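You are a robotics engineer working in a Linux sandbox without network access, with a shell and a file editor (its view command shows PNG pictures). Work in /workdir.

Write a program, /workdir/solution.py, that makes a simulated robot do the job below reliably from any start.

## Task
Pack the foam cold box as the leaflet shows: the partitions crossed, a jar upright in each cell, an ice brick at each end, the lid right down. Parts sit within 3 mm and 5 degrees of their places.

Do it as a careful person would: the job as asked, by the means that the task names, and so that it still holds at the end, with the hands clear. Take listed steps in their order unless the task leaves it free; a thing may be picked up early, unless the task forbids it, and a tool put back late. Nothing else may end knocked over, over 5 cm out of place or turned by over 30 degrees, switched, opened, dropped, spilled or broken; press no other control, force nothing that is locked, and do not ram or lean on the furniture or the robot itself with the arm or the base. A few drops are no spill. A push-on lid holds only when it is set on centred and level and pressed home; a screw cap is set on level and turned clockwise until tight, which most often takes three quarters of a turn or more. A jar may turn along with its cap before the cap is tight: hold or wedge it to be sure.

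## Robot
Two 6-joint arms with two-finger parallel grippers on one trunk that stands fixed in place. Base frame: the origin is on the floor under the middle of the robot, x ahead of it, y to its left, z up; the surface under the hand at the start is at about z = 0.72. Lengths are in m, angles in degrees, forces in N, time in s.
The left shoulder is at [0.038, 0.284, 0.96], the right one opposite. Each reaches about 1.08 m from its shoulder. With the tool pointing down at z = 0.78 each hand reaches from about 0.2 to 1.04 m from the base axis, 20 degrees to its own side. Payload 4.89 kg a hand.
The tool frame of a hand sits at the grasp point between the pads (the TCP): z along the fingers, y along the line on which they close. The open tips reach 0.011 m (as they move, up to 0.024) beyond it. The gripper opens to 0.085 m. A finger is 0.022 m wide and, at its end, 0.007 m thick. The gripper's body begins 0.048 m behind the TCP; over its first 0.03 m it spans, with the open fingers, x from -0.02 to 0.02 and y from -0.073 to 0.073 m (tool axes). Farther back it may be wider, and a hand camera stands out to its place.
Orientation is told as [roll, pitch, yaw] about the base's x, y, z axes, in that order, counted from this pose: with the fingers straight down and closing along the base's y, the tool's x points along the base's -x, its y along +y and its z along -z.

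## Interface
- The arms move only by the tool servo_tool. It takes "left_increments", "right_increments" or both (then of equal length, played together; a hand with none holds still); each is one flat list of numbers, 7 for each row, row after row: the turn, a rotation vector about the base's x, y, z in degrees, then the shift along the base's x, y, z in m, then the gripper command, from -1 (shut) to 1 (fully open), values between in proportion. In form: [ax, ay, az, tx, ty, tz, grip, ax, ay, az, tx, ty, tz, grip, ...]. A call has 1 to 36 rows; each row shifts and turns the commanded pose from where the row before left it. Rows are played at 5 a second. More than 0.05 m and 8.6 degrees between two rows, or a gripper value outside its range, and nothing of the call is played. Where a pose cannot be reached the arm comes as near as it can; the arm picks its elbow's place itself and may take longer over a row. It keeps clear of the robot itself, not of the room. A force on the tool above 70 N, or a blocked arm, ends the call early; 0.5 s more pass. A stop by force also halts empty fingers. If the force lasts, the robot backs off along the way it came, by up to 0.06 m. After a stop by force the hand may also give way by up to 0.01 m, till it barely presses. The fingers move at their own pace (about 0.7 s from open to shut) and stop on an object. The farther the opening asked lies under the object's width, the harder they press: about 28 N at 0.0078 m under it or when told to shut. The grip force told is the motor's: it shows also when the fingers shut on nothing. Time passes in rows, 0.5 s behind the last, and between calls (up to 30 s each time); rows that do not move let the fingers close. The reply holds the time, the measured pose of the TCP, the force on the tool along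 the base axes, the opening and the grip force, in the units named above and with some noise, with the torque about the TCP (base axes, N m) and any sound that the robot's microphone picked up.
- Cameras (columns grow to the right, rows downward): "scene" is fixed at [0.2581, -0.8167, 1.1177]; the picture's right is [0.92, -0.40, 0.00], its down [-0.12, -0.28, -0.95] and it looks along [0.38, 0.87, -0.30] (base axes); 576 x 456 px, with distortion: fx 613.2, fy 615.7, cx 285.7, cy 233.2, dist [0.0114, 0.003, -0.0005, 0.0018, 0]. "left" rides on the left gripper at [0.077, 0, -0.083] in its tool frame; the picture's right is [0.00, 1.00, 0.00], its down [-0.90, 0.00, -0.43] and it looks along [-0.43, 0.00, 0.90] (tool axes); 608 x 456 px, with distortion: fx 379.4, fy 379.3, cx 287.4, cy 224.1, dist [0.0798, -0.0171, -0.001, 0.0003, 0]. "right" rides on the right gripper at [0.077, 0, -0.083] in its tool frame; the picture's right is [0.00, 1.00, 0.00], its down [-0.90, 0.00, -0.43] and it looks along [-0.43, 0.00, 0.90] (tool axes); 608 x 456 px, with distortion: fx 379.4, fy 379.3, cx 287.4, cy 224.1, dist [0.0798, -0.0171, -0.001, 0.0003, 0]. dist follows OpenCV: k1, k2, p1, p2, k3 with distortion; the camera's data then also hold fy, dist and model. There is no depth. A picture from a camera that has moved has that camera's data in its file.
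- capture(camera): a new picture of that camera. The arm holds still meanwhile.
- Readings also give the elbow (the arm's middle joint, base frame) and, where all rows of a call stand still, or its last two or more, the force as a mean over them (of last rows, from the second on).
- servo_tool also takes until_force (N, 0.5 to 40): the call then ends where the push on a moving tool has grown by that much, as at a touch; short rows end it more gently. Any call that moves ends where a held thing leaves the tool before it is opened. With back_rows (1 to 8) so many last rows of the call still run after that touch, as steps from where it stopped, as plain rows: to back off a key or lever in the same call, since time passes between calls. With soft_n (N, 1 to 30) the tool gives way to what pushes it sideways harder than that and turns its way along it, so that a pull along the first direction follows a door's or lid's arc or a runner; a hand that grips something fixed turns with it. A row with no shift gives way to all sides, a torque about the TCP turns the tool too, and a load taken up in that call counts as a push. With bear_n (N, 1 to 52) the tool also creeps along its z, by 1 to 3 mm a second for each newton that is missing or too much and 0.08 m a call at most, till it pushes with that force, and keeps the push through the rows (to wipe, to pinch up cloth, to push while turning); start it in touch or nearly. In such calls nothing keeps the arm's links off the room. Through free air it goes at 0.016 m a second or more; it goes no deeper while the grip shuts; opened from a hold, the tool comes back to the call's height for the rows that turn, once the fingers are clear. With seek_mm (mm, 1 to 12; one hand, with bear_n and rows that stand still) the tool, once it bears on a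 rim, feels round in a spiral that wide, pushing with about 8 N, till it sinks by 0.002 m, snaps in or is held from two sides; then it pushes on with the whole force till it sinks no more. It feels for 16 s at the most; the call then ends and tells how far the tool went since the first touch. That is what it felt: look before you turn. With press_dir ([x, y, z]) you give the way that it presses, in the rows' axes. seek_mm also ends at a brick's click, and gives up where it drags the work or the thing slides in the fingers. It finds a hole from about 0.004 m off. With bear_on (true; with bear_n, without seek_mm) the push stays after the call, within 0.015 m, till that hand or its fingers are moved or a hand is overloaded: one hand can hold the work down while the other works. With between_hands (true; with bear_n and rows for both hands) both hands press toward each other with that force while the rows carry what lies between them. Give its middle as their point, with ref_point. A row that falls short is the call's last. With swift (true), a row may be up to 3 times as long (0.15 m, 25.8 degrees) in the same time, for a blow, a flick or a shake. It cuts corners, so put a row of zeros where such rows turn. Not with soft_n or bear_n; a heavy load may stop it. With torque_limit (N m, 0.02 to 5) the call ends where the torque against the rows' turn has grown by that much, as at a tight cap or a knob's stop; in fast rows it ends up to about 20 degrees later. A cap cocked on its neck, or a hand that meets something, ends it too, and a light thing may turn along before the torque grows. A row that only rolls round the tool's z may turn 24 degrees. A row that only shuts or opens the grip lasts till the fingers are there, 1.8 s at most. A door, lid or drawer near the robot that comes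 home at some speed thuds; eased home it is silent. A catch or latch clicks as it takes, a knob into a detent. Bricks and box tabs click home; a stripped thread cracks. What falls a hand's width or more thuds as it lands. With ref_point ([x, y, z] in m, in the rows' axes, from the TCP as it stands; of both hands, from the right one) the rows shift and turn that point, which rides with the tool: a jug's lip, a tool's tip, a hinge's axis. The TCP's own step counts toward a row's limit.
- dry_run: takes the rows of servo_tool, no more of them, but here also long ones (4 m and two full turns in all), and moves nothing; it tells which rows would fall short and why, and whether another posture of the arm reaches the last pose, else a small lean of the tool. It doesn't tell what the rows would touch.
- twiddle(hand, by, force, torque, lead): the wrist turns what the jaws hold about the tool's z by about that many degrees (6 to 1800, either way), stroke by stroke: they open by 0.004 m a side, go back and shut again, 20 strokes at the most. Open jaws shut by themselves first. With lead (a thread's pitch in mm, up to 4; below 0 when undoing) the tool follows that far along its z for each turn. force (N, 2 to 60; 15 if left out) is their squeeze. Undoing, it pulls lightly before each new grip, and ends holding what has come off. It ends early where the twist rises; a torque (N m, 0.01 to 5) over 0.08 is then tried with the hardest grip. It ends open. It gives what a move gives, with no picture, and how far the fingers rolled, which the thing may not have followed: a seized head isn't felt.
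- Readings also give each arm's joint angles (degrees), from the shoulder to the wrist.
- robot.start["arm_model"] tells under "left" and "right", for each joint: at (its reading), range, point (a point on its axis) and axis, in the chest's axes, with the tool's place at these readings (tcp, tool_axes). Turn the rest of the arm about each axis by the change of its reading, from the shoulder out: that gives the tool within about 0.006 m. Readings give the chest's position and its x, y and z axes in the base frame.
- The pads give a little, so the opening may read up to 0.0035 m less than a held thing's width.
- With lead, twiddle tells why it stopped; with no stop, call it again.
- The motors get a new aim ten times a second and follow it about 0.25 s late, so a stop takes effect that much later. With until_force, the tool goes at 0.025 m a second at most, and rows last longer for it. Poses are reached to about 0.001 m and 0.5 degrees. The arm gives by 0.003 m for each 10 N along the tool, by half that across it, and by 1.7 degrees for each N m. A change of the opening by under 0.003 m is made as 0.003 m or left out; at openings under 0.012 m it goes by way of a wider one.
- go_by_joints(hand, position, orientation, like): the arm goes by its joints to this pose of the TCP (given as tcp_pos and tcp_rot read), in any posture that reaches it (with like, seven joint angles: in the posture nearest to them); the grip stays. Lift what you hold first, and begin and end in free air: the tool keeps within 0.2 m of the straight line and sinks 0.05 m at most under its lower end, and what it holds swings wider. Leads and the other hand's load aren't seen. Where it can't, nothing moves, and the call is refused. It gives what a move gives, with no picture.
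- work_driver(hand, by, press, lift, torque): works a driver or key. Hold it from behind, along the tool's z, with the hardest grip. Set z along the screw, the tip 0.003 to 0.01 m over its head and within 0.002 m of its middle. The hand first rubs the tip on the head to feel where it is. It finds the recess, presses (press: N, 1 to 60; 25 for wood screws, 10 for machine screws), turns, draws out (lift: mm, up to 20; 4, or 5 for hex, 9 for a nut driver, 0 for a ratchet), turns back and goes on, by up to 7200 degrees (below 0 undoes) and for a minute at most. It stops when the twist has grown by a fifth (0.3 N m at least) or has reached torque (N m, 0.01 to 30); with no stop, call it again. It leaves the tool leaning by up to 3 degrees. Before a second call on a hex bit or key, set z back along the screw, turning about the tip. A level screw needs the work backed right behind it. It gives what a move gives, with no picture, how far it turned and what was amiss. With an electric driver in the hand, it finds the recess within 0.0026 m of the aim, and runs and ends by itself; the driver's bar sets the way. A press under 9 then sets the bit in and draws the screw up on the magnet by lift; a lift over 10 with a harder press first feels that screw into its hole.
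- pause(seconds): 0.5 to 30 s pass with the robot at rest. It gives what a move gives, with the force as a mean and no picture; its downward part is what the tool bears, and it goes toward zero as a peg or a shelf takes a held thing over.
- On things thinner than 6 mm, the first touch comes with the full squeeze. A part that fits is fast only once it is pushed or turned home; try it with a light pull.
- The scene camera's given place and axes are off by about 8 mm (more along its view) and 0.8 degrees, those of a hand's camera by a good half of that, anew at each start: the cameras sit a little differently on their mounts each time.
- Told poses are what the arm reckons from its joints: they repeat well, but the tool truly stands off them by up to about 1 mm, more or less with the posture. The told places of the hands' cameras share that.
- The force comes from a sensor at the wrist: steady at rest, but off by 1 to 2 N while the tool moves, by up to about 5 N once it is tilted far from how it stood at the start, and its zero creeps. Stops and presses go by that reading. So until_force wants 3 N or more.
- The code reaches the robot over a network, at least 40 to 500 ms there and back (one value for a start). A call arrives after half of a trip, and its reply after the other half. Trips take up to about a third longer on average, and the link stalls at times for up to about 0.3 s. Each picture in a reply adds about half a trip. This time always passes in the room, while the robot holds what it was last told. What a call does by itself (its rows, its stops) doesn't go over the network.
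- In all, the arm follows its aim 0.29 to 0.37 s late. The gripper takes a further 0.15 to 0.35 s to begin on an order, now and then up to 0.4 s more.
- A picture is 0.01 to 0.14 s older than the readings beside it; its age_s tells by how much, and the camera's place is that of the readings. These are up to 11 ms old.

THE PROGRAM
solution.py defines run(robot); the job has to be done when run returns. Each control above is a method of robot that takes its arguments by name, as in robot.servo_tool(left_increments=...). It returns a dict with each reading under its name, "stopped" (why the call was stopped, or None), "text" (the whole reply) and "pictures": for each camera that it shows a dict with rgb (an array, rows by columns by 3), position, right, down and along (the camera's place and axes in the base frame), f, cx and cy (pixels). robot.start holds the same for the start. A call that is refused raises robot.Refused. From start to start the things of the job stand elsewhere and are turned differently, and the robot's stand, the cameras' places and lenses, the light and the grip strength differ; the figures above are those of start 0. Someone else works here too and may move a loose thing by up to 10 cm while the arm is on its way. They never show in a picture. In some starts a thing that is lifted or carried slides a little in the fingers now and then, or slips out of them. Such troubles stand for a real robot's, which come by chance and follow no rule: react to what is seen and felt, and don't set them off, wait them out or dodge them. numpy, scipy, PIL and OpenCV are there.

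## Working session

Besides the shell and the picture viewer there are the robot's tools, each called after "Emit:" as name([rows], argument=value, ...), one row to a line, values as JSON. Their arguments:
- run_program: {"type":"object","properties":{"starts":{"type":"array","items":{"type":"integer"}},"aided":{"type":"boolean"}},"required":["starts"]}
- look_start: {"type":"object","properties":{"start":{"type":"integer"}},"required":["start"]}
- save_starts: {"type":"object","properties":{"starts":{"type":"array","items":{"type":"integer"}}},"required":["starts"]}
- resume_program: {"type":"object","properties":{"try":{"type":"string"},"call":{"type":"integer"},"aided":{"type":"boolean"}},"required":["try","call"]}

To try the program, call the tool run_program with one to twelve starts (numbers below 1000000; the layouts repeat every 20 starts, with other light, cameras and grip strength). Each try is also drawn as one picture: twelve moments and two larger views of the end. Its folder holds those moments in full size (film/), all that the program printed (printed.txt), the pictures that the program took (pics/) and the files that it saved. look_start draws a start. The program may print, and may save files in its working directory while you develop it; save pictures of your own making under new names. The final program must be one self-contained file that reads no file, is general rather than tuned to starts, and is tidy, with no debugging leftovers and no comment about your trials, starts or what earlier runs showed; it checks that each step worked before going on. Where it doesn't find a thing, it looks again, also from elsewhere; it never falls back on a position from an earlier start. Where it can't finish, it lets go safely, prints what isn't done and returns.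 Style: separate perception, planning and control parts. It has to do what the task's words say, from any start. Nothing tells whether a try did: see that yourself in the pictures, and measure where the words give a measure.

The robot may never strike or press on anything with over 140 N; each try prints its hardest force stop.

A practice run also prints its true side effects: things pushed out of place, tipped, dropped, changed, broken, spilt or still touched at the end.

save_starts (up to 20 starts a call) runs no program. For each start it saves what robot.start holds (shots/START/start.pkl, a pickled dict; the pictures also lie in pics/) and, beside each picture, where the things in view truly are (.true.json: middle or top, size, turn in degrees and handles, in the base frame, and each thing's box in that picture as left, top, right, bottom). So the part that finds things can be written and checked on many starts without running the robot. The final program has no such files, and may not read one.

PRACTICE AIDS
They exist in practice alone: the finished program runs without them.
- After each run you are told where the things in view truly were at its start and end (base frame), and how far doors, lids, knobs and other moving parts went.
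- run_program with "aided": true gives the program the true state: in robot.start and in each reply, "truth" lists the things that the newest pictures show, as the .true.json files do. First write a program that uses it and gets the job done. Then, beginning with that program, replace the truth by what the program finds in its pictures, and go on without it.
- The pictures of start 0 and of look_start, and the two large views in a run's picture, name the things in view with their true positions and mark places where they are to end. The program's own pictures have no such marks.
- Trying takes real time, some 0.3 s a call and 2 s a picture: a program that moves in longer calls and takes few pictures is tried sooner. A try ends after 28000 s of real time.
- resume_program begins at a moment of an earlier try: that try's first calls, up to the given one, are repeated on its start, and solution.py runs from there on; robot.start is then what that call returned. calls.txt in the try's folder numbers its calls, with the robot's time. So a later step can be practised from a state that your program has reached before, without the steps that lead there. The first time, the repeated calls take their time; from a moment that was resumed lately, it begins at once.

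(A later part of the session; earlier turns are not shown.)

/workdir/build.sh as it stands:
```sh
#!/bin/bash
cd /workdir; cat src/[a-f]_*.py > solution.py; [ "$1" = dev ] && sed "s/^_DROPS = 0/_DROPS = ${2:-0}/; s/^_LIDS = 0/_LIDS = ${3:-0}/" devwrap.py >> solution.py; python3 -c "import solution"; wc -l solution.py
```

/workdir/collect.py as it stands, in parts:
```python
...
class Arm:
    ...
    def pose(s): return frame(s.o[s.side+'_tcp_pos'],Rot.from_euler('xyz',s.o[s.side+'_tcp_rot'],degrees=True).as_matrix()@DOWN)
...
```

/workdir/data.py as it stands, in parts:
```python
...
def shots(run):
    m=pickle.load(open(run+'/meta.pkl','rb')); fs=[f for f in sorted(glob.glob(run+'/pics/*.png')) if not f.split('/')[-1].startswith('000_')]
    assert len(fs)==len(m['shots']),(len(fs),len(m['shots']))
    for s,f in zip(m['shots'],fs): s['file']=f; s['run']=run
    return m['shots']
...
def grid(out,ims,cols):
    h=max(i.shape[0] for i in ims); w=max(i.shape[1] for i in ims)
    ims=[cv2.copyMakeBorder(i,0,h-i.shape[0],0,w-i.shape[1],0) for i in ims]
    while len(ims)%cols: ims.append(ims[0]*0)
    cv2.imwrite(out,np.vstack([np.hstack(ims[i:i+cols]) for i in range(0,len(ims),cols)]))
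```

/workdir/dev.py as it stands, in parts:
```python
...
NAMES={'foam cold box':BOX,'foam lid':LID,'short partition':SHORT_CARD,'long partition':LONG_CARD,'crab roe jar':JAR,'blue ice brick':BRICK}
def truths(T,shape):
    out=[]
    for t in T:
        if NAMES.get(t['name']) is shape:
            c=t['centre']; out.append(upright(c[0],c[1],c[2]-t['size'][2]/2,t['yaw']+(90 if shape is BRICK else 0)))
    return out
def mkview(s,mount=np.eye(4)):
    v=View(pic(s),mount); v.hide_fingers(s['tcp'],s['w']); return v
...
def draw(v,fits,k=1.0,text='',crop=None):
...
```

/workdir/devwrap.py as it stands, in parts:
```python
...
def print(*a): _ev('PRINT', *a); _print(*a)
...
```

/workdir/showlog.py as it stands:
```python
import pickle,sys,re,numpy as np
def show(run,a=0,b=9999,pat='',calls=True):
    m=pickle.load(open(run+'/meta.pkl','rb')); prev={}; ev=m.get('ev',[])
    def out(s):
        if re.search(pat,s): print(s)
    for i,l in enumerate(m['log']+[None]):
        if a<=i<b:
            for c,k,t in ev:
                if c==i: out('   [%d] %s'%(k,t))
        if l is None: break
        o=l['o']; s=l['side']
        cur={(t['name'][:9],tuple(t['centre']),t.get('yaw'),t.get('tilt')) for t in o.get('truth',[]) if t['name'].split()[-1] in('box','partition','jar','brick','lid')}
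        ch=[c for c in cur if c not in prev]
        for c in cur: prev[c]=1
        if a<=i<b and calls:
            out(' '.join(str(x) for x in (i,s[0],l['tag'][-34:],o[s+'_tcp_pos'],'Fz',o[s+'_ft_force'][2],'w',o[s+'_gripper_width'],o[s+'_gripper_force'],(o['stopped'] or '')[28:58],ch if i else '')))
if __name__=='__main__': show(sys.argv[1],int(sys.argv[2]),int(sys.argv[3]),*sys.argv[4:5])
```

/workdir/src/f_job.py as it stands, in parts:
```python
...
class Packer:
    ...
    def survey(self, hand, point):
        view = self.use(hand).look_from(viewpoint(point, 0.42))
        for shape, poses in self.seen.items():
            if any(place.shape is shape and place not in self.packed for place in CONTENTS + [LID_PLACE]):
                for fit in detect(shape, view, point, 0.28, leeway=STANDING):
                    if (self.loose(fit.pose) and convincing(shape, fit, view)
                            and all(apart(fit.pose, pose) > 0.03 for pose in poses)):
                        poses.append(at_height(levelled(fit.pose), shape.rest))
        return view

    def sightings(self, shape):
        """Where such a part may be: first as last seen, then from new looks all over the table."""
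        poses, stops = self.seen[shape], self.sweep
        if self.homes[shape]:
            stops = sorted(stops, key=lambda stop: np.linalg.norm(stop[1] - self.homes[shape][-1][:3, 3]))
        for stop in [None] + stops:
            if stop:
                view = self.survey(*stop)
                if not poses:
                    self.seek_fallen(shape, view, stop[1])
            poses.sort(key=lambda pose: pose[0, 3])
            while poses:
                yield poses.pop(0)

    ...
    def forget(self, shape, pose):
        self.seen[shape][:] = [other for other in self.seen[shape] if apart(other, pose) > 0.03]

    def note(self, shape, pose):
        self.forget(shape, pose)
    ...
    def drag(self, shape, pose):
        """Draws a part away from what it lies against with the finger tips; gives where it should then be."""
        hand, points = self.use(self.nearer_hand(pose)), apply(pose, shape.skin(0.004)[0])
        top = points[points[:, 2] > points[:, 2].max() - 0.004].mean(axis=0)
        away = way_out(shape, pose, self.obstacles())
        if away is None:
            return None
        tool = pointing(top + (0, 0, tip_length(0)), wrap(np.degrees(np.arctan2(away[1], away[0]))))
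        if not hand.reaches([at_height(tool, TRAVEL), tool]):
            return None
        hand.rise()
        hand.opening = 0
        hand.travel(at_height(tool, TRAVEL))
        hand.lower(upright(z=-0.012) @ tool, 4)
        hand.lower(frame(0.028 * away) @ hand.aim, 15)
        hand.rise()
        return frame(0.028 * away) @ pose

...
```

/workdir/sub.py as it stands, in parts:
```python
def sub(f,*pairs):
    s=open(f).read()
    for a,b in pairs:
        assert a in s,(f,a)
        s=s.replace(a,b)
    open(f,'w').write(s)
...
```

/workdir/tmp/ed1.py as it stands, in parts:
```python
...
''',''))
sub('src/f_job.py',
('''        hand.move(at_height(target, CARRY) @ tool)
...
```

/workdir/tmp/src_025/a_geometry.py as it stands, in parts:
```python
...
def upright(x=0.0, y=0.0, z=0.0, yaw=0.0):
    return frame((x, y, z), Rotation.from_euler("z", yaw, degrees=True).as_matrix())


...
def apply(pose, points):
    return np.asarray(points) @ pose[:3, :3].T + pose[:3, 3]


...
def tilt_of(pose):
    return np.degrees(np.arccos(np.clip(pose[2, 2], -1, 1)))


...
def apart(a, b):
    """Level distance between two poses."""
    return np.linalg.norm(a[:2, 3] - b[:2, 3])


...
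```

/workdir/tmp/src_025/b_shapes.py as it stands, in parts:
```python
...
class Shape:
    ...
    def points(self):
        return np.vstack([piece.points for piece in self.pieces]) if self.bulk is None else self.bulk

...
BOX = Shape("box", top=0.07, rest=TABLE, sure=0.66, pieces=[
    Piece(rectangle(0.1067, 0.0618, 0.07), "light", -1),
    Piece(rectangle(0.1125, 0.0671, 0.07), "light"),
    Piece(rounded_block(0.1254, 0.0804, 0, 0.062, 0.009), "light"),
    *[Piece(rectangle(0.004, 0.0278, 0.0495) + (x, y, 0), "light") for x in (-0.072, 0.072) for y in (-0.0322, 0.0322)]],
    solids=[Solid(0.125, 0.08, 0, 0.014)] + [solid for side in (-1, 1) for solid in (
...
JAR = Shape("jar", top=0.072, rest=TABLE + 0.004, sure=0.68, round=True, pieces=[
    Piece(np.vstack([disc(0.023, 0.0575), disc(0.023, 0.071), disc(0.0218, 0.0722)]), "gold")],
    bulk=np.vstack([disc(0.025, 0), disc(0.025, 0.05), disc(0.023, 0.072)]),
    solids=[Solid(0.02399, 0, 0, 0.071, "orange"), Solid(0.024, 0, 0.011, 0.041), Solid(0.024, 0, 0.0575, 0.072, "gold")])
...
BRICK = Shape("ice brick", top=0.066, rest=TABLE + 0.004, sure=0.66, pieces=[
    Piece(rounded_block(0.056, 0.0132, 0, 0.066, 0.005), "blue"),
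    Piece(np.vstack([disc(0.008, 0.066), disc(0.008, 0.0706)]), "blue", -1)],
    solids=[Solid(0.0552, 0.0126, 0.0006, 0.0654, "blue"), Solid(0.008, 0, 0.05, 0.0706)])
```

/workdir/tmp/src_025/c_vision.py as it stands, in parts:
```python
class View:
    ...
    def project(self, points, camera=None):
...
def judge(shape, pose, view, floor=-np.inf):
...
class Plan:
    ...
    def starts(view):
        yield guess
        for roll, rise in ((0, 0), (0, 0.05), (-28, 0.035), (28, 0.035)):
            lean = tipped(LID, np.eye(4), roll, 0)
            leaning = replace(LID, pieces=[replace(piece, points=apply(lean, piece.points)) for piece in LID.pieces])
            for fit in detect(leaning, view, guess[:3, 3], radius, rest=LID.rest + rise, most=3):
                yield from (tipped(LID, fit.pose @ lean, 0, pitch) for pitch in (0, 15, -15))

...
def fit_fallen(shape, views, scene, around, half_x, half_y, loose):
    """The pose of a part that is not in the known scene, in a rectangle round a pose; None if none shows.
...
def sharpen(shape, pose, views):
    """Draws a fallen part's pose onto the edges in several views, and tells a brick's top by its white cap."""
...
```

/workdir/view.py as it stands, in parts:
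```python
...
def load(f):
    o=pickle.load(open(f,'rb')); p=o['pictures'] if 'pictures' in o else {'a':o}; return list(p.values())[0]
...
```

```bash
cd /workdir && python3 summ.py 032 && for r in runs/032_*; do echo $r; python3 showlog.py $r 0 9999 'lid close_box/measure' | tail -2; done; python3 showlog.py runs/032_start77 0 9999 'PRINT|pickup|fallen|handover' 
```

```text
032_start65 s0.0 l0.0 c1.1 c0.6 c1.5 c1.6 b1.3 b1.1 | reseats 0 clings 0 ['25 0.842']
032_start66 s1.0 l1.0 c0.3 c0.3 c0.3 c0.3 b0.5 b0.5 | reseats 0 clings 0 ['25 0.8417']
032_start67 s1.0 l1.0 c0.2 c1.0 c1.0 c0.2 b1.3 b0.6 | reseats 0 clings 0 ['25 0.8422']
032_start68 s1.0 l0.0 c0.4 c0.5 c0.8 c0.9 b0.6 b1.7 | reseats 0 clings 0 ['25 0.8434']
032_start69 s1.0 l2.0 c1.6 c1.9 c1.4 c1.2 b0.7 b0.7 | reseats 0 clings 0 ['8 0.7848', '25 0.8423']
032_start71 s1.0 l1.0 c0.6 c0.4 c0.4 c1.0 b0.8 b1.4 | reseats 0 clings 0 ['25 0.8429']
032_start72 s1.4 l1.4 c1.4 c1.1 c1.7 c0.8 b2.1 b1.8 | reseats 0 clings 0 ['25 0.8428']
032_start73 s1.0 l0.0 c1.5 c1.4 c1.0 c0.8 b1.5 b1.3 | reseats 0 clings 0 ['25 0.8434']
032_start74 s0.0 l1.0 c1.4 c0.3 c0.3 c1.1 b0.5 b0.5 | reseats 0 clings 0 ['8 0.7858', '25 0.8437']
032_start75 s0.0 l1.0 c1.3 c1.2 c0.7 c1.0 b2.4 b0.7 | reseats 0 clings 0 ['25 0.8423']
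032_start76 s0.0 l1.0 c0.8 c0.8 c0.8 c1.2 b1.1 b1.1 | reseats 0 clings 0 ['25 0.8423']
032_start77 s1.0 l2.0 c1.2 c1.6 c0.5 c1.9 b0.8 b0.4 | reseats 4 clings 0 ['25 0.8418']
runs/032_start65
   [80] lid close_box/measure 2 (array([0.739, 0.011, 0.811]), np.float64(0.0), (array([-0.6,  0.3, -0.6]), np.float64(0.2))) 0
runs/032_start66
   [80] lid close_box/measure 2 (array([0.701, 0.102, 0.812]), np.float64(0.0), (array([ 0. , -0.1,  0.4]), np.float64(-0.1))) 0
runs/032_start67
   [76] lid close_box/measure 2 (array([0.72 , 0.002, 0.812]), np.float64(0.0), (array([-0.4,  0.4, -0. ]), np.float64(-0.4))) 0
runs/032_start68
   [77] lid close_box/measure 2 (array([ 0.725, -0.046,  0.812]), np.float64(0.0), (array([ 0.3, -0.1,  0.1]), np.float64(-0.4))) 0
runs/032_start69
   [75] lid close_box/measure 2 (array([0.781, 0.049, 0.811]), np.float64(0.0), (array([ 0.2, -0.4, -0.8]), np.float64(0.2))) 0
runs/032_start71
   [78] lid close_box/measure 2 (array([ 0.735, -0.046,  0.812]), np.float64(0.0), (array([-0.3, -0.5, -0.5]), np.float64(-0.4))) 0
runs/032_start72
   [76] lid close_box/measure 2 (array([ 0.692, -0.044,  0.812]), np.float64(0.0), (array([-0. , -0. , -0.3]), np.float64(0.2))) 0
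runs/032_start73
   [76] lid close_box/measure 2 (array([0.709, 0.008, 0.812]), np.float64(0.0), (array([ 0.6, -0.3, -0.3]), np.float64(0.5))) 0
runs/032_start74
   [76] lid close_box/measure 2 (array([ 0.663, -0.054,  0.812]), np.float64(0.0), (array([ 0.3, -0. , -0.4]), np.float64(0.2))) 0
runs/032_start75
   [76] lid close_box/measure 2 (array([ 0.709, -0.043,  0.812]), np.float64(0.0), (array([-0.4, -0.4, -0.4]), np.float64(-0.3))) 0
runs/032_start76
   [75] lid close_box/measure 2 (array([ 0.717, -0.041,  0.811]), np.float64(0.0), (array([-0. ,  0.7, -0.6]), np.float64(-0.1))) 0
runs/032_start77
   [133] lid close_box/measure 2 (array([ 0.696, -0.013,  0.812]), np.float64(0.0), (array([-0.7, -0.8, -0.3]), np.float64(-0.2))) 0
   [64] PRINT Setback: the ice brick slipped out of the fingers.
   [69] PRINT Setback: the ice brick slipped out of the fingers.
   [72] fallen empty_out/fit_fallen ice brick m1006 s0.48 [ 0.769 -0.206  0.741] tilt 105 ('err', array([-2., -5., -3.]), 111)
   [74] fallen take/sightings/seek_fallen/fit_fallen ice brick m1684 s0.80 [ 0.77  -0.206  0.745] tilt 84 ('err', array([-1., -5.,  1.]), 111)
160 r fallen/examine/look_from/move/play [0.7525, -0.2434, 0.9136] Fz 0.8 w 0.0852 0.0  []
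161 r fallen/examine/look_from/move/play [0.8334, -0.2203, 0.8897] Fz -0.8 w 0.0852 0.0  []
162 r fallen/examine/look_from/move/play [0.8333, -0.2204, 0.8896] Fz -0.5 w 0.0852 0.0  []
163 r fallen/examine/look_from/move/play [0.752, -0.1673, 0.9131] Fz -0.1 w 0.0852 0.1  []
   [77] fallen take/sightings/seek_fallen/examine/fit_fallen ice brick m4847 s0.78 [ 0.769 -0.205  0.746] tilt 113 ('err', array([-2., -4.,  2.]), 111)
   [77] pickup none
164 r eek_fallen/stand_up/drag/move/play [0.7607, -0.2269, 0.8796] Fz 0.1 w 0.0 19.6  []
165 r ek_fallen/stand_up/drag/lower/play [0.7612, -0.2271, 0.791] Fz -0.2 w 0.0 19.7 d): the force on the tool chan [('blue ice ', (0.772, -0.197, 0.743), 84.0, 110), ('crab roe ', (0.73, -0.072, 0.77), -99.0, 0), ('crab roe ', (0.73, -0.002, 0.77), -96.0, 0), ('long part', (0.7, -0.037, 0.759), -90.0, 0), ('short par', (0.699, -0.037, 0.759), -180.0, 0), ('crab roe ', (0.669, -0.002, 0.77), -96.0, 0), ('crab roe ', (0.67, -0.073, 0.77), -96.0, 0), ('foam cold', (0.7, -0.037, 0.755), -89.0, 0), ('blue ice ', (0.7, 0.053, 0.769), -90.0, 0)]
166 r ek_fallen/stand_up/drag/lower/play [0.7639, -0.2548, 0.791] Fz -0.4 w 0.0 19.5  []
   [80] fallen take/sightings/seek_fallen/stand_up/examine/fit_fallen ice brick m4837 s0.80 [ 0.771 -0.203  0.742] tilt 92 ('err', array([-1., -6., -1.]), 110)
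   [80] pickup none
   [81] fallen take/sightings/seek_fallen/fit_fallen ice brick m1183 s0.68 [ 0.763 -0.208  0.758] tilt 85 ('err', array([ -9., -11.,  15.]), 110)
174 r fallen/examine/look_from/move/play [0.7452, -0.2465, 0.9266] Fz 0.5 w 0.0852 0.0  []
175 r fallen/examine/look_from/move/play [0.8276, -0.2226, 0.9018] Fz -0.3 w 0.0852 0.1  []
176 r fallen/examine/look_from/move/play [0.8275, -0.2226, 0.9023] Fz -0.3 w 0.0852 0.2  []
177 r fallen/examine/look_from/move/play [0.7443, -0.1691, 0.9265] Fz -0.4 w 0.0852 0.0  []
   [84] fallen take/sightings/seek_fallen/examine/fit_fallen ice brick m4152 s0.74 [ 0.77  -0.202  0.746] tilt 118 ('err', array([-2., -5.,  3.]), 110)
   [84] pickup none
178 r eek_fallen/stand_up/drag/move/play [0.7597, -0.2229, 0.8797] Fz 0.4 w 0.0 20.8  []
179 r ek_fallen/stand_up/drag/lower/play [0.7598, -0.223, 0.7895] Fz -0.1 w 0.0 21.1 d): the force on the tool chan [('foam cold', (0.7, -0.036, 0.755), -89.0, 0), ('crab roe ', (0.73, -0.071, 0.77), -99.0, 0), ('blue ice ', (0.773, -0.196, 0.743), 84.0, 108), ('short par', (0.7, -0.036, 0.759), -180.0, 0), ('long part', (0.7, -0.037, 0.759), -89.0, 0), ('blue ice ', (0.7, 0.054, 0.769), -90.0, 0), ('crab roe ', (0.67, -0.072, 0.77), -96.0, 0)]
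180 r ek_fallen/stand_up/drag/lower/play [0.764, -0.2504, 0.7899] Fz 0.2 w 0.0 21.2  [('blue ice ', (0.773, -0.196, 0.743), 84.0, 110), ('long part', (0.7, -0.036, 0.759), -89.0, 0)]
   [87] fallen take/sightings/seek_fallen/stand_up/examine/fit_fallen ice brick m4895 s0.79 [ 0.772 -0.202  0.742] tilt 91 ('err', array([-1., -6., -1.]), 110)
   [87] pickup none
   [88] fallen take/sightings/seek_fallen/fit_fallen ice brick m1548 s0.67 [ 0.753 -0.171  0.827] tilt 170 ('err', array([-20.,  25.,  84.]), 110)
187 r fallen/examine/look_from/move/play [0.7342, -0.2095, 0.9953] Fz 0.6 w 0.0852 0.0  []
188 r fallen/examine/look_from/move/play [0.8101, -0.188, 0.9727] Fz 0.4 w 0.0852 0.1  []
189 r fallen/examine/look_from/move/play [0.8094, -0.188, 0.9718] Fz -0.1 w 0.0852 0.0  []
190 r fallen/examine/look_from/move/play [0.7352, -0.1323, 0.9955] Fz -0.2 w 0.0852 0.0  []
   [91] fallen take/sightings/seek_fallen/examine/fit_fallen ice brick m3025 s0.76 [ 0.771 -0.202  0.743] tilt 86 ('err', array([-2., -6., -0.]), 110)
191 r fallen/examine/look_from/move/play [0.753, -0.2403, 0.9112] Fz 0.6 w 0.0852 0.1  []
192 r fallen/examine/look_from/move/play [0.8339, -0.2168, 0.8877] Fz -0.5 w 0.0852 0.0  []
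193 r fallen/examine/look_from/move/play [0.8335, -0.2167, 0.8874] Fz -1.0 w 0.0852 0.2  []
194 r fallen/examine/look_from/move/play [0.7527, -0.1632, 0.9108] Fz -0.5 w 0.0852 0.1  []
   [94] fallen take/sightings/seek_fallen/examine/fit_fallen ice brick m4416 s0.70 [ 0.772 -0.202  0.741] tilt 86 ('err', array([-1., -6., -2.]), 110)
   [94] pickup none
195 r eek_fallen/stand_up/drag/move/play [0.7628, -0.2224, 0.8796] Fz -0.3 w 0.0 19.7  []
196 r ek_fallen/stand_up/drag/lower/play [0.7628, -0.2224, 0.7897] Fz 0.7 w 0.0 19.4 d): the force on the tool chan [('short par', (0.7, -0.036, 0.759), -179.0, 0), ('blue ice ', (0.773, -0.196, 0.743), 84.0, 109)]
197 r ek_fallen/stand_up/drag/lower/play [0.7675, -0.2502, 0.7895] Fz -0.3 w 0.0 19.4  []
   [97] fallen take/sightings/seek_fallen/stand_up/examine/fit_fallen ice brick m4587 s0.78 [ 0.771 -0.203  0.744] tilt 76 ('err', array([-2., -7.,  1.]), 110)
203 r p/choose_pickup/use/park/move/play [0.4496, -0.4206, 1.0502] Fz -0.7 w 0.0852 0.0  []
   [97] pickup right lean 9 twist -3 slant 90 0.066 0.084 [ 0.023 -0.005  0.033]
204 r fallen/stand_up/close_in/move/play [0.7956, -0.2244, 0.8801] Fz -0.3 w 0.0852 0.2  []
212 r fallen/stand_up/close_in/move/play [0.7963, -0.224, 0.8809] Fz 0.1 w 0.084 0.1  []
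   [97] PRINT Setback: the fingers did not get hold of the ice brick.
   [101] fallen empty_out/fit_fallen ice brick m1211 s0.71 [ 0.768 -0.174  0.737] tilt 91 ('err', array([-10.,  -4.,   4.]), 90)
   [105] fallen empty_out/fit_fallen ice brick m1263 s0.70 [ 0.767 -0.173  0.739] tilt 93 ('err', array([-11.,  -3.,   6.]), 90)
   [109] fallen empty_out/fit_fallen ice brick m1226 s0.70 [ 0.767 -0.172  0.738] tilt 86 ('err', array([-11.,  -2.,   5.]), 90)
   [113] fallen empty_out/fit_fallen ice brick m1304 s0.75 [ 0.773 -0.174  0.733] tilt 91 ('err', array([-5., -4., -0.]), 90)
   [116] fallen empty_out/fit_fallen ice brick m1190 s0.69 [ 0.772 -0.177  0.735] tilt 90 ('err', array([-6., -7.,  2.]), 90)
   [117] fallen take/sightings/seek_fallen/fit_fallen ice brick m1500 s0.73 [ 0.772 -0.177  0.746] tilt 77 ('err', array([-6., -7., 13.]), 90)
269 r fallen/examine/look_from/move/play [0.7536, -0.2148, 0.9145] Fz 1.2 w 0.0852 0.0  []
270 r fallen/examine/look_from/move/play [0.8314, -0.1921, 0.8911] Fz 0.0 w 0.0852 0.0  []
271 r fallen/examine/look_from/move/play [0.8312, -0.1923, 0.891] Fz 0.1 w 0.0852 0.0  []
272 r fallen/examine/look_from/move/play [0.7542, -0.1375, 0.9154] Fz 0.1 w 0.0852 0.1  []
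   [120] fallen take/sightings/seek_fallen/examine/fit_fallen ice brick m3611 s0.77 [ 0.777 -0.174  0.735] tilt 86 ('err', array([-1., -4.,  2.]), 90)
   [120] pickup right lean 1 twist 0 slant 90 0.066 0.084 [0.049 0.005 0.033]
273 r fallen/stand_up/close_in/move/play [0.8257, -0.1752, 0.8804] Fz 1.0 w 0.0852 0.0  []
276 r eek_fallen/stand_up/rise/move/play [0.8255, -0.1724, 0.8542] Fz -1.4 w 0.0664 24.9  [('foam cold', (0.697, -0.011, 0.755), -86.0, 0), ('crab roe ', (0.664, 0.02, 0.77), -93.0, 0), ('blue ice ', (0.777, -0.166, 0.832), -162.0, 88), ('long part', (0.697, -0.013, 0.759), -86.0, 0), ('crab roe ', (0.73, -0.044, 0.77), -95.0, 0), ('blue ice ', (0.691, 0.079, 0.769), -86.0, 0)]
277 r eek_fallen/stand_up/rise/move/play [0.8265, -0.1746, 0.8549] Fz -1.7 w 0.0664 24.6  [('blue ice ', (0.778, -0.169, 0.833), -165.0, 88)]
   [120] handover right slant 0 twists -0 0 0.026 0.044 [-0.018  0.     0.021]
286 l fallen/stand_up/put_back/move/play [0.5916, -0.2832, 0.8697] Fz 0.3 w 0.026 25.9  [('blue ice ', (0.612, -0.283, 0.861), -90.0, 0)]
   [133] PRINT Done: the box is packed and the lid is right down.
```

View /workdir/runs/032_start77/film.png

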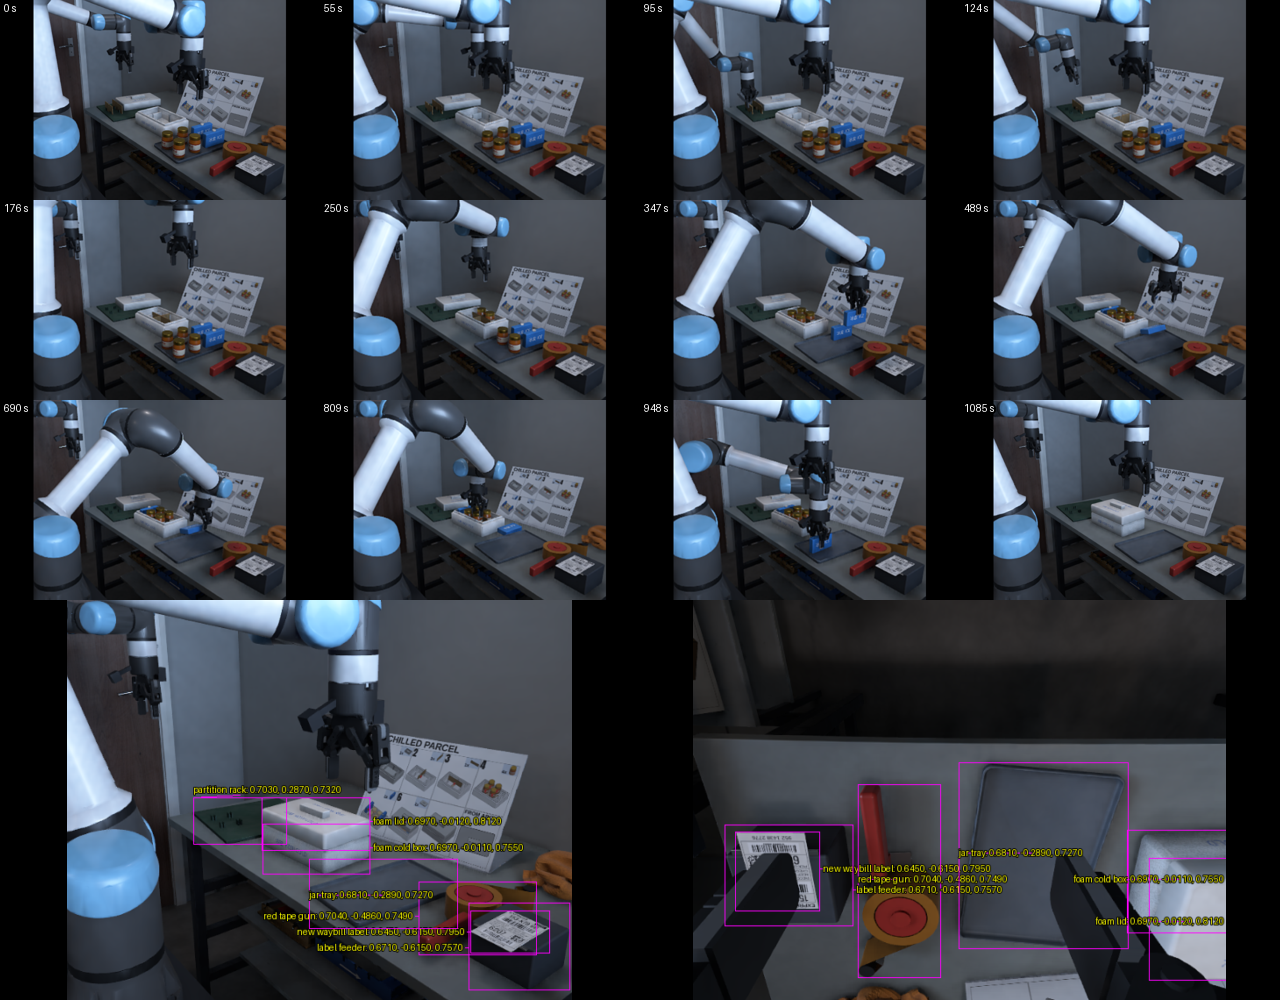

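```bash
cd /workdir && cat > t37.py <<'EOF'
import pickle,glob,numpy as np,sys
seen=0; starts=set(); sl=set()
for r in sorted(glob.glob('runs/*')):
    try: m=pickle.load(open(r+'/meta.pkl','rb'))
    except Exception: continue
    ev=m.get('ev',[]); L=m['log']
    if not ev: continue
    starts.add(r.split('start')[1])
    drops=[c for c,k,t in ev if 'dropper' in t]
    for c,k,t in ev:
        if 'slipped' in t and 'lid' not in t and not any(0<=c-d<=4 for d in drops):
            j=c-1
            while j>0 and 'holds' in L[j]['tag']: j-=1
            l=L[j]; s=l['side']; sl.add(r.split('start')[1])
            print(r[5:],c,t[19:-28],l['tag'][:40],l['o'][s+'_tcp_pos'],(l['o']['stopped'] or '')[28:50], [x[6:22] for _,_,x in ev if x.startswith('PRINT')][-1])
print(len(starts),len(sl))
EOF
python3 t37.py | tail -60
```

```text
011_start30 128 ice brick insert/set_down/move/check_load/rest/pla [0.6947, 0.039, 0.8747]  Not in place: ic
011_start33 81 jar take/rise/move/check_load/rest/play [0.6662, -0.3017, 0.8988]  Done: the box is
011_start33 141 ice brick take/rise/move/check_load/rest/play [0.8485, -0.2019, 0.8981]  Done: the box is
011_start34 113 jar insert/move/check_load/rest/play [0.6337, -0.0917, 0.9]  Not in place: ja
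011_start38 133 ice brick take/rise/move/check_load/rest/play [0.8153, -0.2512, 0.8977]  Not in place: ic
024_start55 88 jar take/rise/move/play [0.6076, -0.2532, 0.8986] ): the held thing left Done: the box is
024_start56 164 ice brick take/rise/move/play [0.7693, -0.3492, 0.8939] ): the held thing left Not in place: li
024_start87 172 ice brick take/rise/move/play [0.8407, -0.2992, 0.8919] ): the held thing left Not in place: li
025_start57 167 ice brick take/rise/move/play [0.6136, -0.2841, 0.8921] ): the held thing left Done: the box is
025_start61 92 jar insert/move/play [0.6623, -0.1104, 0.8997] ): the held thing left Done: the box is
032_start65 26 short partition take/rise/move/play [0.6374, 0.3319, 0.8731] : the held thing left  Done: the box is
032_start77 144 ice brick take/rise/move/play [0.7681, -0.2609, 0.8934] ): the held thing left Done: the box is
032_start77 155 ice brick take/rise/move/play [0.7618, -0.2574, 0.893] ): the held thing left Done: the box is
51 11
```

```bash
cd /workdir && python3 showlog.py runs/032_start77 204 222 '' | cut -c1-330; cat data.py; cat dev.py; ls runs/032_start77/pics | sed -n '95,100p'
```

```text
   [97] dry left hand would fall short: row 1, 2 (row 1: joint 3 at its end (1 is at the shoulder); short by 0.101 m and 2.0 degrees; no clear posture reaches the
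   [97] dry left hand would fall short: row 1, 2 (row 1: joint 3 at its end (1 is at the shoulder); short by 0.113 m and 1.0 degrees; no clear posture reaches the
   [97] dry left hand would fall short: row 1, 2 (row 1: joint 3 at its end (1 is at the shoulder); short by 0.124 m and 1.0 degrees; no clear posture reaches the
   [97] dry left hand would fall short: row 1, 2 (row 1: joint 3 at its end (1 is at the shoulder); short by 0.158 m and 4.0 degrees; no clear posture reaches the
   [97] dry left hand would fall short: row 1, 2 (row 1: joint 3 at its end (1 is at the shoulder); short by 0.101 m and 2.0 degrees; no clear posture reaches the
   [97] dry left hand would fall short: row 1, 2 (row 1: joint 3 at its end (1 is at the shoulder); short by 0.052 m and 1.0 degrees; no clear posture reaches the
   [97] dry left hand would fall short: row 1, 2 (row 1: joint 3 at its end (1 is at the shoulder); short by 0.166 m and 4.0 degrees; no clear posture reaches the
   [97] dry left hand would fall short: row 1, 2 (row 1: joint 3 at its end (1 is at the shoulder); short by 0.113 m and 1.0 degrees; no clear posture reaches the
   [97] pickup right lean 9 twist -3 slant 90 0.066 0.084 [ 0.023 -0.005  0.033]
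204 r fallen/stand_up/close_in/move/play [0.7956, -0.2244, 0.8801] Fz -0.3 w 0.0852 0.2  []
205 r up/close_in/feel_toward/lower/play [0.7959, -0.2036, 0.758] Fz 0.5 w 0.0852 0.1  []
206 r e_in/shut_on/set_opening/rest/play [0.7972, -0.2048, 0.7663] Fz 17.0 w 0.0508 25.7  [('blue ice ', (0.698, 0.059, 0.769), -89.0, 0), ('crab roe ', (0.73, -0.067, 0.77), -98.0, 0), ('long part', (0.7, -0.032, 0.759), -89.0, 0), ('blue ice ', (0.774, -0.189, 0.744), 89.0, 117), ('foam cold', (0.7, -0.031, 0.755), -89.0, 0), 
207 r p/close_in/shut_on/holds/rest/play [0.7973, -0.2047, 0.7663] Fz 17.1 w 0.0508 25.6  []
208 r e_in/shut_on/set_opening/rest/play [0.798, -0.2056, 0.7709] Fz 0.3 w 0.0844 0.1  [('short par', (0.699, -0.03, 0.759), -179.0, 0), ('crab roe ', (0.73, -0.066, 0.77), -98.0, 0), ('crab roe ', (0.668, 0.003, 0.77), -95.0, 0), ('long part', (0.7, -0.031, 0.759), -89.0, 0), ('foam cold', (0.7, -0.03, 0.755), -88.0, 0), ('blue
209 r e_in/shut_on/set_opening/rest/play [0.7975, -0.2059, 0.7706] Fz 0.0 w 0.0 19.5  [('short par', (0.697, -0.013, 0.759), -176.0, 0), ('blue ice ', (0.693, 0.076, 0.769), -86.0, 0), ('long part', (0.697, -0.014, 0.759), -87.0, 0), ('blue ice ', (0.778, -0.17, 0.733), -90.0, 90), ('crab roe ', (0.665, 0.019, 0.77), -94.0, 0), 
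210 r p/close_in/shut_on/holds/rest/play [0.7975, -0.2059, 0.7706] Fz -0.1 w 0.0 19.0  []
211 r e_in/shut_on/set_opening/rest/play [0.7975, -0.2059, 0.7706] Fz -0.3 w 0.084 0.1  []
212 r fallen/stand_up/close_in/move/play [0.7963, -0.224, 0.8809] Fz 0.1 w 0.084 0.1  []
   [97] PRINT Setback: the fingers did not get hold of the ice brick.
213 r o_box/find_box/look_from/move/play [0.6863, -0.0411, 0.9835] Fz -0.5 w 0.084 0.0  []
   [98] spot look_into_box/find_box box v0.87 s0.92 w0.89 err [1.3, -0.2, -0.1, -0.9]
214 r o_box/find_box/look_from/move/play [0.6843, -0.0143, 0.9832] Fz -0.3 w 0.084 0.1  []
   [99] spot look_into_box/find_box box v0.90 s0.89 w0.85 err [1.2, -0.6, -0.0, -0.9]
215 r look_into_box/look_from/move/play [0.6503, -0.0501, 0.944] Fz 0.9 w 0.084 0.1  []
   [100] spot look_into_box box v0.65 s0.84 w0.79 err [0.9, -0.8, 0.1, -1.0]
216 r look_into_box/look_from/move/play [0.6468, 0.0175, 0.9442] Fz 0.0 w 0.084 0.0  []
   [101] spot look_into_box box v0.64 s0.84 w0.80 err [0.9, -0.1, -0.4, -0.8]
   [101] packed ice brick v1.00 s1.00 w1.00 err [0.1, -1.1, 0.5, -1.0]
   [101] packed ice brick v1.00 s0.90 w0.87 err [-0.0, -1.4, 0.6, -1.0]
   [101] packed ice brick v1.00 s0.96 w0.95 err [0.5, -1.6, 0.1, -0.8]
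   [101] consensus ice brick 3 [(89.2, -1.6), (88.6, -1.5), (88.4, -1.6)] True
   [101] packed jar v1.00 s0.93 w0.92 err [-0.5, -1.7, -0.0, 0.0]
   [101] packed jar v1.00 s0.91 w0.90 err [-1.1, -1.0, 0.1, 0.0]
   [101] packed jar v1.00 s0.98 w0.97 err [-0.8, -0.3, -0.4, 0.0]
   [101] consensus jar 3 [(-38.0, 30.1), (-37.5, 30.4), (-36.8, 30.8)] True
   [101] packed jar v1.00 s0.84 w0.81 err [-0.7, -2.0, 0.0, 0.0]
   [101] packed jar v1.00 s0.93 w0.88 err [-1.0, -1.6, 0.1, 0.0]
   [101] packed jar v1.00 s0.85 w0.83 err [-0.8, -1.3, -0.4, 0.0]
   [101] consensus jar 3 [(32.9, 30.4), (33.0, 30.5), (33.4, 30.9)] True
   [101] packed jar v1.00 s0.87 w0.86 err [-0.9, -1.0, -0.0, 0.0]
   [101] packed jar v1.00 s0.98 w0.96 err [-1.4, -1.1, 0.1, 0.0]
   [101] packed jar v1.00 s0.97 w0.97 err [-1.0, -0.6, -0.4, 0.0]
   [101] consensus jar 3 [(-37.5, -29.6), (-37.8, -29.4), (-37.4, -29.0)] True
   [101] packed jar v1.00 s0.87 w0.86 err [-1.4, -1.5, -0.0, 0.0]
   [101] packed jar v1.00 s0.92 w0.90 err [-1.7, -1.4, 0.1, 0.0]
   [101] packed jar v1.00 s0.95 w0.93 err [-1.1, -1.5, -0.4, 0.0]
   [101] consensus jar 3 [(32.1, -30.9), (31.9, -30.8), (31.7, -30.8)] True
   [101] fallen empty_out/fit_fallen ice brick m1211 s0.71 [ 0.768 -0.174  0.737] tilt 91 ('err', array([-10.,  -4.,   4.]), 90)
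217 r reseat/move/play [0.7254, 0.0194, 0.8808] Fz 0.9 w 0.056 0.0  []
218 r reseat/lower/play [0.7258, 0.0201, 0.8101] Fz 0.7 w 0.056 0.2  []
219 r seat/shut_on/set_opening/rest/play [0.7258, 0.0201, 0.8102] Fz 0.8 w 0.0468 25.7  [('crab roe ', (0.727, 0.022, 0.77), -93.0, 0)]
220 r reseat/move/play [0.726, 0.0202, 0.8147] Fz -1.8 w 0.0468 26.0  [('crab roe ', (0.727, 0.022, 0.774), -93.0, 0)]
221 r reseat/move/play [0.7257, 0.023, 0.8154] Fz -2.0 w 0.0468 26.0  [('crab roe ', (0.726, 0.025, 0.775), -90.0, 0)]
import pickle,glob,cv2,numpy as np
def shots(run):
    m=pickle.load(open(run+'/meta.pkl','rb')); fs=[f for f in sorted(glob.glob(run+'/pics/*.png')) if not f.split('/')[-1].startswith('000_')]
    assert len(fs)==len(m['shots']),(len(fs),len(m['shots']))
    for s,f in zip(m['shots'],fs): s['file']=f; s['run']=run
    return m['shots']
def pic(s): return dict(s['pic'],rgb=cv2.imread(s['file'])[:,:,::-1].copy())
def grid(out,ims,cols):
    h=max(i.shape[0] for i in ims); w=max(i.shape[1] for i in ims)
    ims=[cv2.copyMakeBorder(i,0,h-i.shape[0],0,w-i.shape[1],0) for i in ims]
    while len(ims)%cols: ims.append(ims[0]*0)
    cv2.imwrite(out,np.vstack([np.hstack(ims[i:i+cols]) for i in range(0,len(ims),cols)]))
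import glob,time
exec(''.join(open(f).read() for f in sorted(glob.glob('/workdir/src/[abc]_*.py'))))
from data import *
NAMES={'foam cold box':BOX,'foam lid':LID,'short partition':SHORT_CARD,'long partition':LONG_CARD,'crab roe jar':JAR,'blue ice brick':BRICK}
def truths(T,shape):
    out=[]
    for t in T:
        if NAMES.get(t['name']) is shape:
            c=t['centre']; out.append(upright(c[0],c[1],c[2]-t['size'][2]/2,t['yaw']+(90 if shape is BRICK else 0)))
    return out
def mkview(s,mount=np.eye(4)):
    v=View(pic(s),mount); v.hide_fingers(s['tcp'],s['w']); return v
def err(p,t):
    d=relative(t,p); return np.r_[d[:3,3]*1000,wrap(yaw_of(d)),tilt_of(d)].round(1)
def draw(v,fits,k=1.0,text='',crop=None):
    im=v.rgb[:,:,::-1]; im=(np.clip(im/np.percentile(im,99.5),0,1)**.7*255).astype(np.uint8)
    im=im.copy(); im[v.clear<.5]=im[v.clear<.5]//2+np.uint8([40,0,40])
    o=np.zeros(2)
    if crop: im=im[crop[1]:crop[3],crop[0]:crop[2]]; o=np.array(crop[:2])
    im=cv2.resize(im,None,fx=k,fy=k,interpolation=cv2.INTER_CUBIC)
    for f in fits:
        for p,ok in zip(v.project(apply(f.pose,f.edges.points)),f.edges.found):
            cv2.circle(im,tuple(np.round(((p-o+.5)*k-.5)*8).astype(int)),8,(0,255,0) if ok else (0,0,255),-1,cv2.LINE_AA,3)
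    cv2.putText(im,text,(3,14),0,.5,(0,255,255)); return im
def calib_run(S,side,verbose=False):
    vs=[];fs=[];m=np.eye(4); ss=[]
    for s in S:
        if s['side']==side and s['name'].startswith('cal'):
            v=mkview(s,m); t=truths(s['truth'],BOX)[0]
            c=[f for dz in ((-.012,-.008,-.004,0,.004,.008,.012) if not vs else (-.003,0,.003)) for f in detect(BOX,v,t[:3,3],0.03,yaws=yaw_of(t)+np.arange(-3,4,1.5),rest=TABLE+dz,leeway=FREE,most=1)]
            f=max(c,key=lambda f:f.support)
            if verbose: print(s['name'],err(f.pose,t),round(f.visible,2),sorted([round(g.support,2) for g in c])[::-1])
            vs.append(v); fs.append(f); ss.append(s)
            m,b,rms=calibrate(vs,fs)
    if verbose: print(side,(m[:3,3]*1000).round(1),Rotation.from_matrix(m[:3,:3]).as_rotvec(degrees=True).round(2),err(b,t),round(rms,2))
    return m,b,vs,fs,ss
167_right.json
167_right.png
173_right.json
173_right.png
180_right.json
180_right.png
```

```bash
cd /workdir && cat > t38.py <<'EOF'
from dev import *
import sys
S=shots(sys.argv[1]); ims=[]
for k in map(int,sys.argv[2:]):
    ss=S[k-2:k+1]; vs=[mkview(s,s['mount']) for s in ss]; T=ss[-1]['truth']
    bs=[t for t in T if t['name']=='blue ice brick']; t=max(bs,key=lambda t:t['tilt']); print(t)
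    scene=[(BOX,ss[-1]['box'])]+[(sh,p) for sh in (JAR,BRICK) for p,tt in zip(truths(T,sh),[x for x in T if NAMES.get(x['name']) is sh]) if tt['tilt']<3]
    g=fit_fallen(BRICK,vs,scene,upright(*t['centre']),.05,.05,True); p=sharpen(BRICK,g,vs)
    for q in (g,p): print(((apply(q,BRICK.middle)-t['centre'])*1000).round(1),round(tilt_of(q)),q[:3,:3].round(2).T.tolist())
    o=replace(BRICK,pieces=BRICK.pieces[:1])
    for v in vs:
        c=v.project(np.array(t['centre'])).astype(int)
        ims.append(draw(v,[judge(o,p,v)],1.6,str(k),(max(c[0]-130,0),max(c[1]-130,0),c[0]+130,c[1]+130)))
grid('tmp/o.png',ims,3)
EOF
python3 t38.py runs/032_start77 77 97
```

```text
{'name': 'blue ice brick', 'centre': [0.771, -0.201, 0.744], 'size': [0.026, 0.112, 0.071], 'yaw': 84.0, 'tilt': 111, 'foot_top_z': [0.719, 0.77]}
[-1.3 -3.1  0.7] 104 [[1.0, -0.07, -0.01], [-0.02, -0.24, -0.97], [0.06, 0.97, -0.24]]
[-0.9 -3.9  1.5] 109 [[1.0, -0.07, -0.02], [-0.04, -0.32, -0.95], [0.06, 0.95, -0.32]]
{'name': 'blue ice brick', 'centre': [0.773, -0.196, 0.743], 'size': [0.026, 0.112, 0.071], 'yaw': 84.0, 'tilt': 110, 'foot_top_z': [0.717, 0.768]}
[-1.2 -5.9 -2.8] 91 [[-1.0, 0.03, 0.0], [-0.0, 0.02, -1.0], [-0.03, -1.0, -0.02]]
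[-0.7 -4.  -0. ] 107 [[1.0, -0.06, -0.02], [-0.04, -0.29, -0.96], [0.05, 0.96, -0.29]]
```

View /workdir/tmp/o.png

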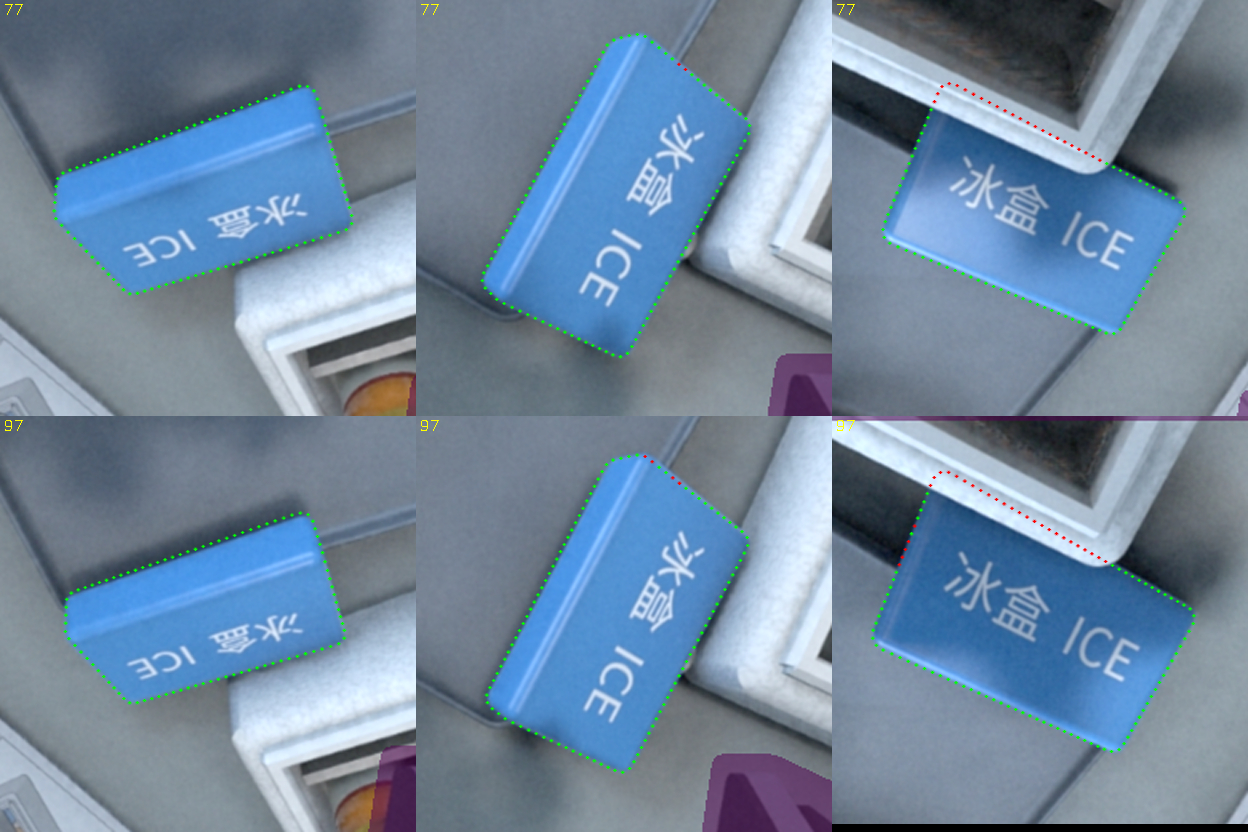

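```bash
cd /workdir && cat > tmp/ed2.py <<'EOF'
from sub import sub
sub('src/f_job.py',
('''        top = points[points[:, 2] > points[:, 2].max() - 0.004].mean(axis=0)
''','''        top = max(points[np.linalg.norm((points - apply(pose, shape.middle))[:, :2], axis=1) < 0.004], key=lambda point: point[2])
'''),
('''            poses.sort(key=lambda pose: pose[0, 3])
''','''            poses.sort(key=lambda pose: apart(pose, self.box))
'''),
('''all(apart(fit.pose, pose) > 0.03 for pose in poses)):''','''all(apart(fit.pose, pose) > 0.02 for pose in poses)):'''),
('''if apart(other, pose) > 0.03]

    def note''','''if apart(other, pose) > 0.02]

    def note'''))
EOF
PYTHONPATH=. python3 tmp/ed2.py && ./build.sh dev && python3 - <<'EOF'
import pickle
for r,i in (('032_start77',155),('025_start87',None)):
    m=pickle.load(open('/workdir/runs/%s/meta.pkl'%r,'rb'))
    for c,k,t in m['ev']:
        if 'slipped' in t: print(r,c,m['log'][c-1]['n'],m['log'][c]['n'],m['log'][c]['tag'])
EOF
grep -n "resum" -r *.py | head
```

```text
1897 solution.py
032_start77 144 217 218 look_into_box/find_box/look_from/move/play
032_start77 155 234 235 look_into_box/find_box/look_from/move/play
025_start87 123 189 190 look_into_box/find_box/look_from/move/play
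```

```bash
cd /workdir && ./build.sh dev 2 0
```

```text
1897 solution.py
```

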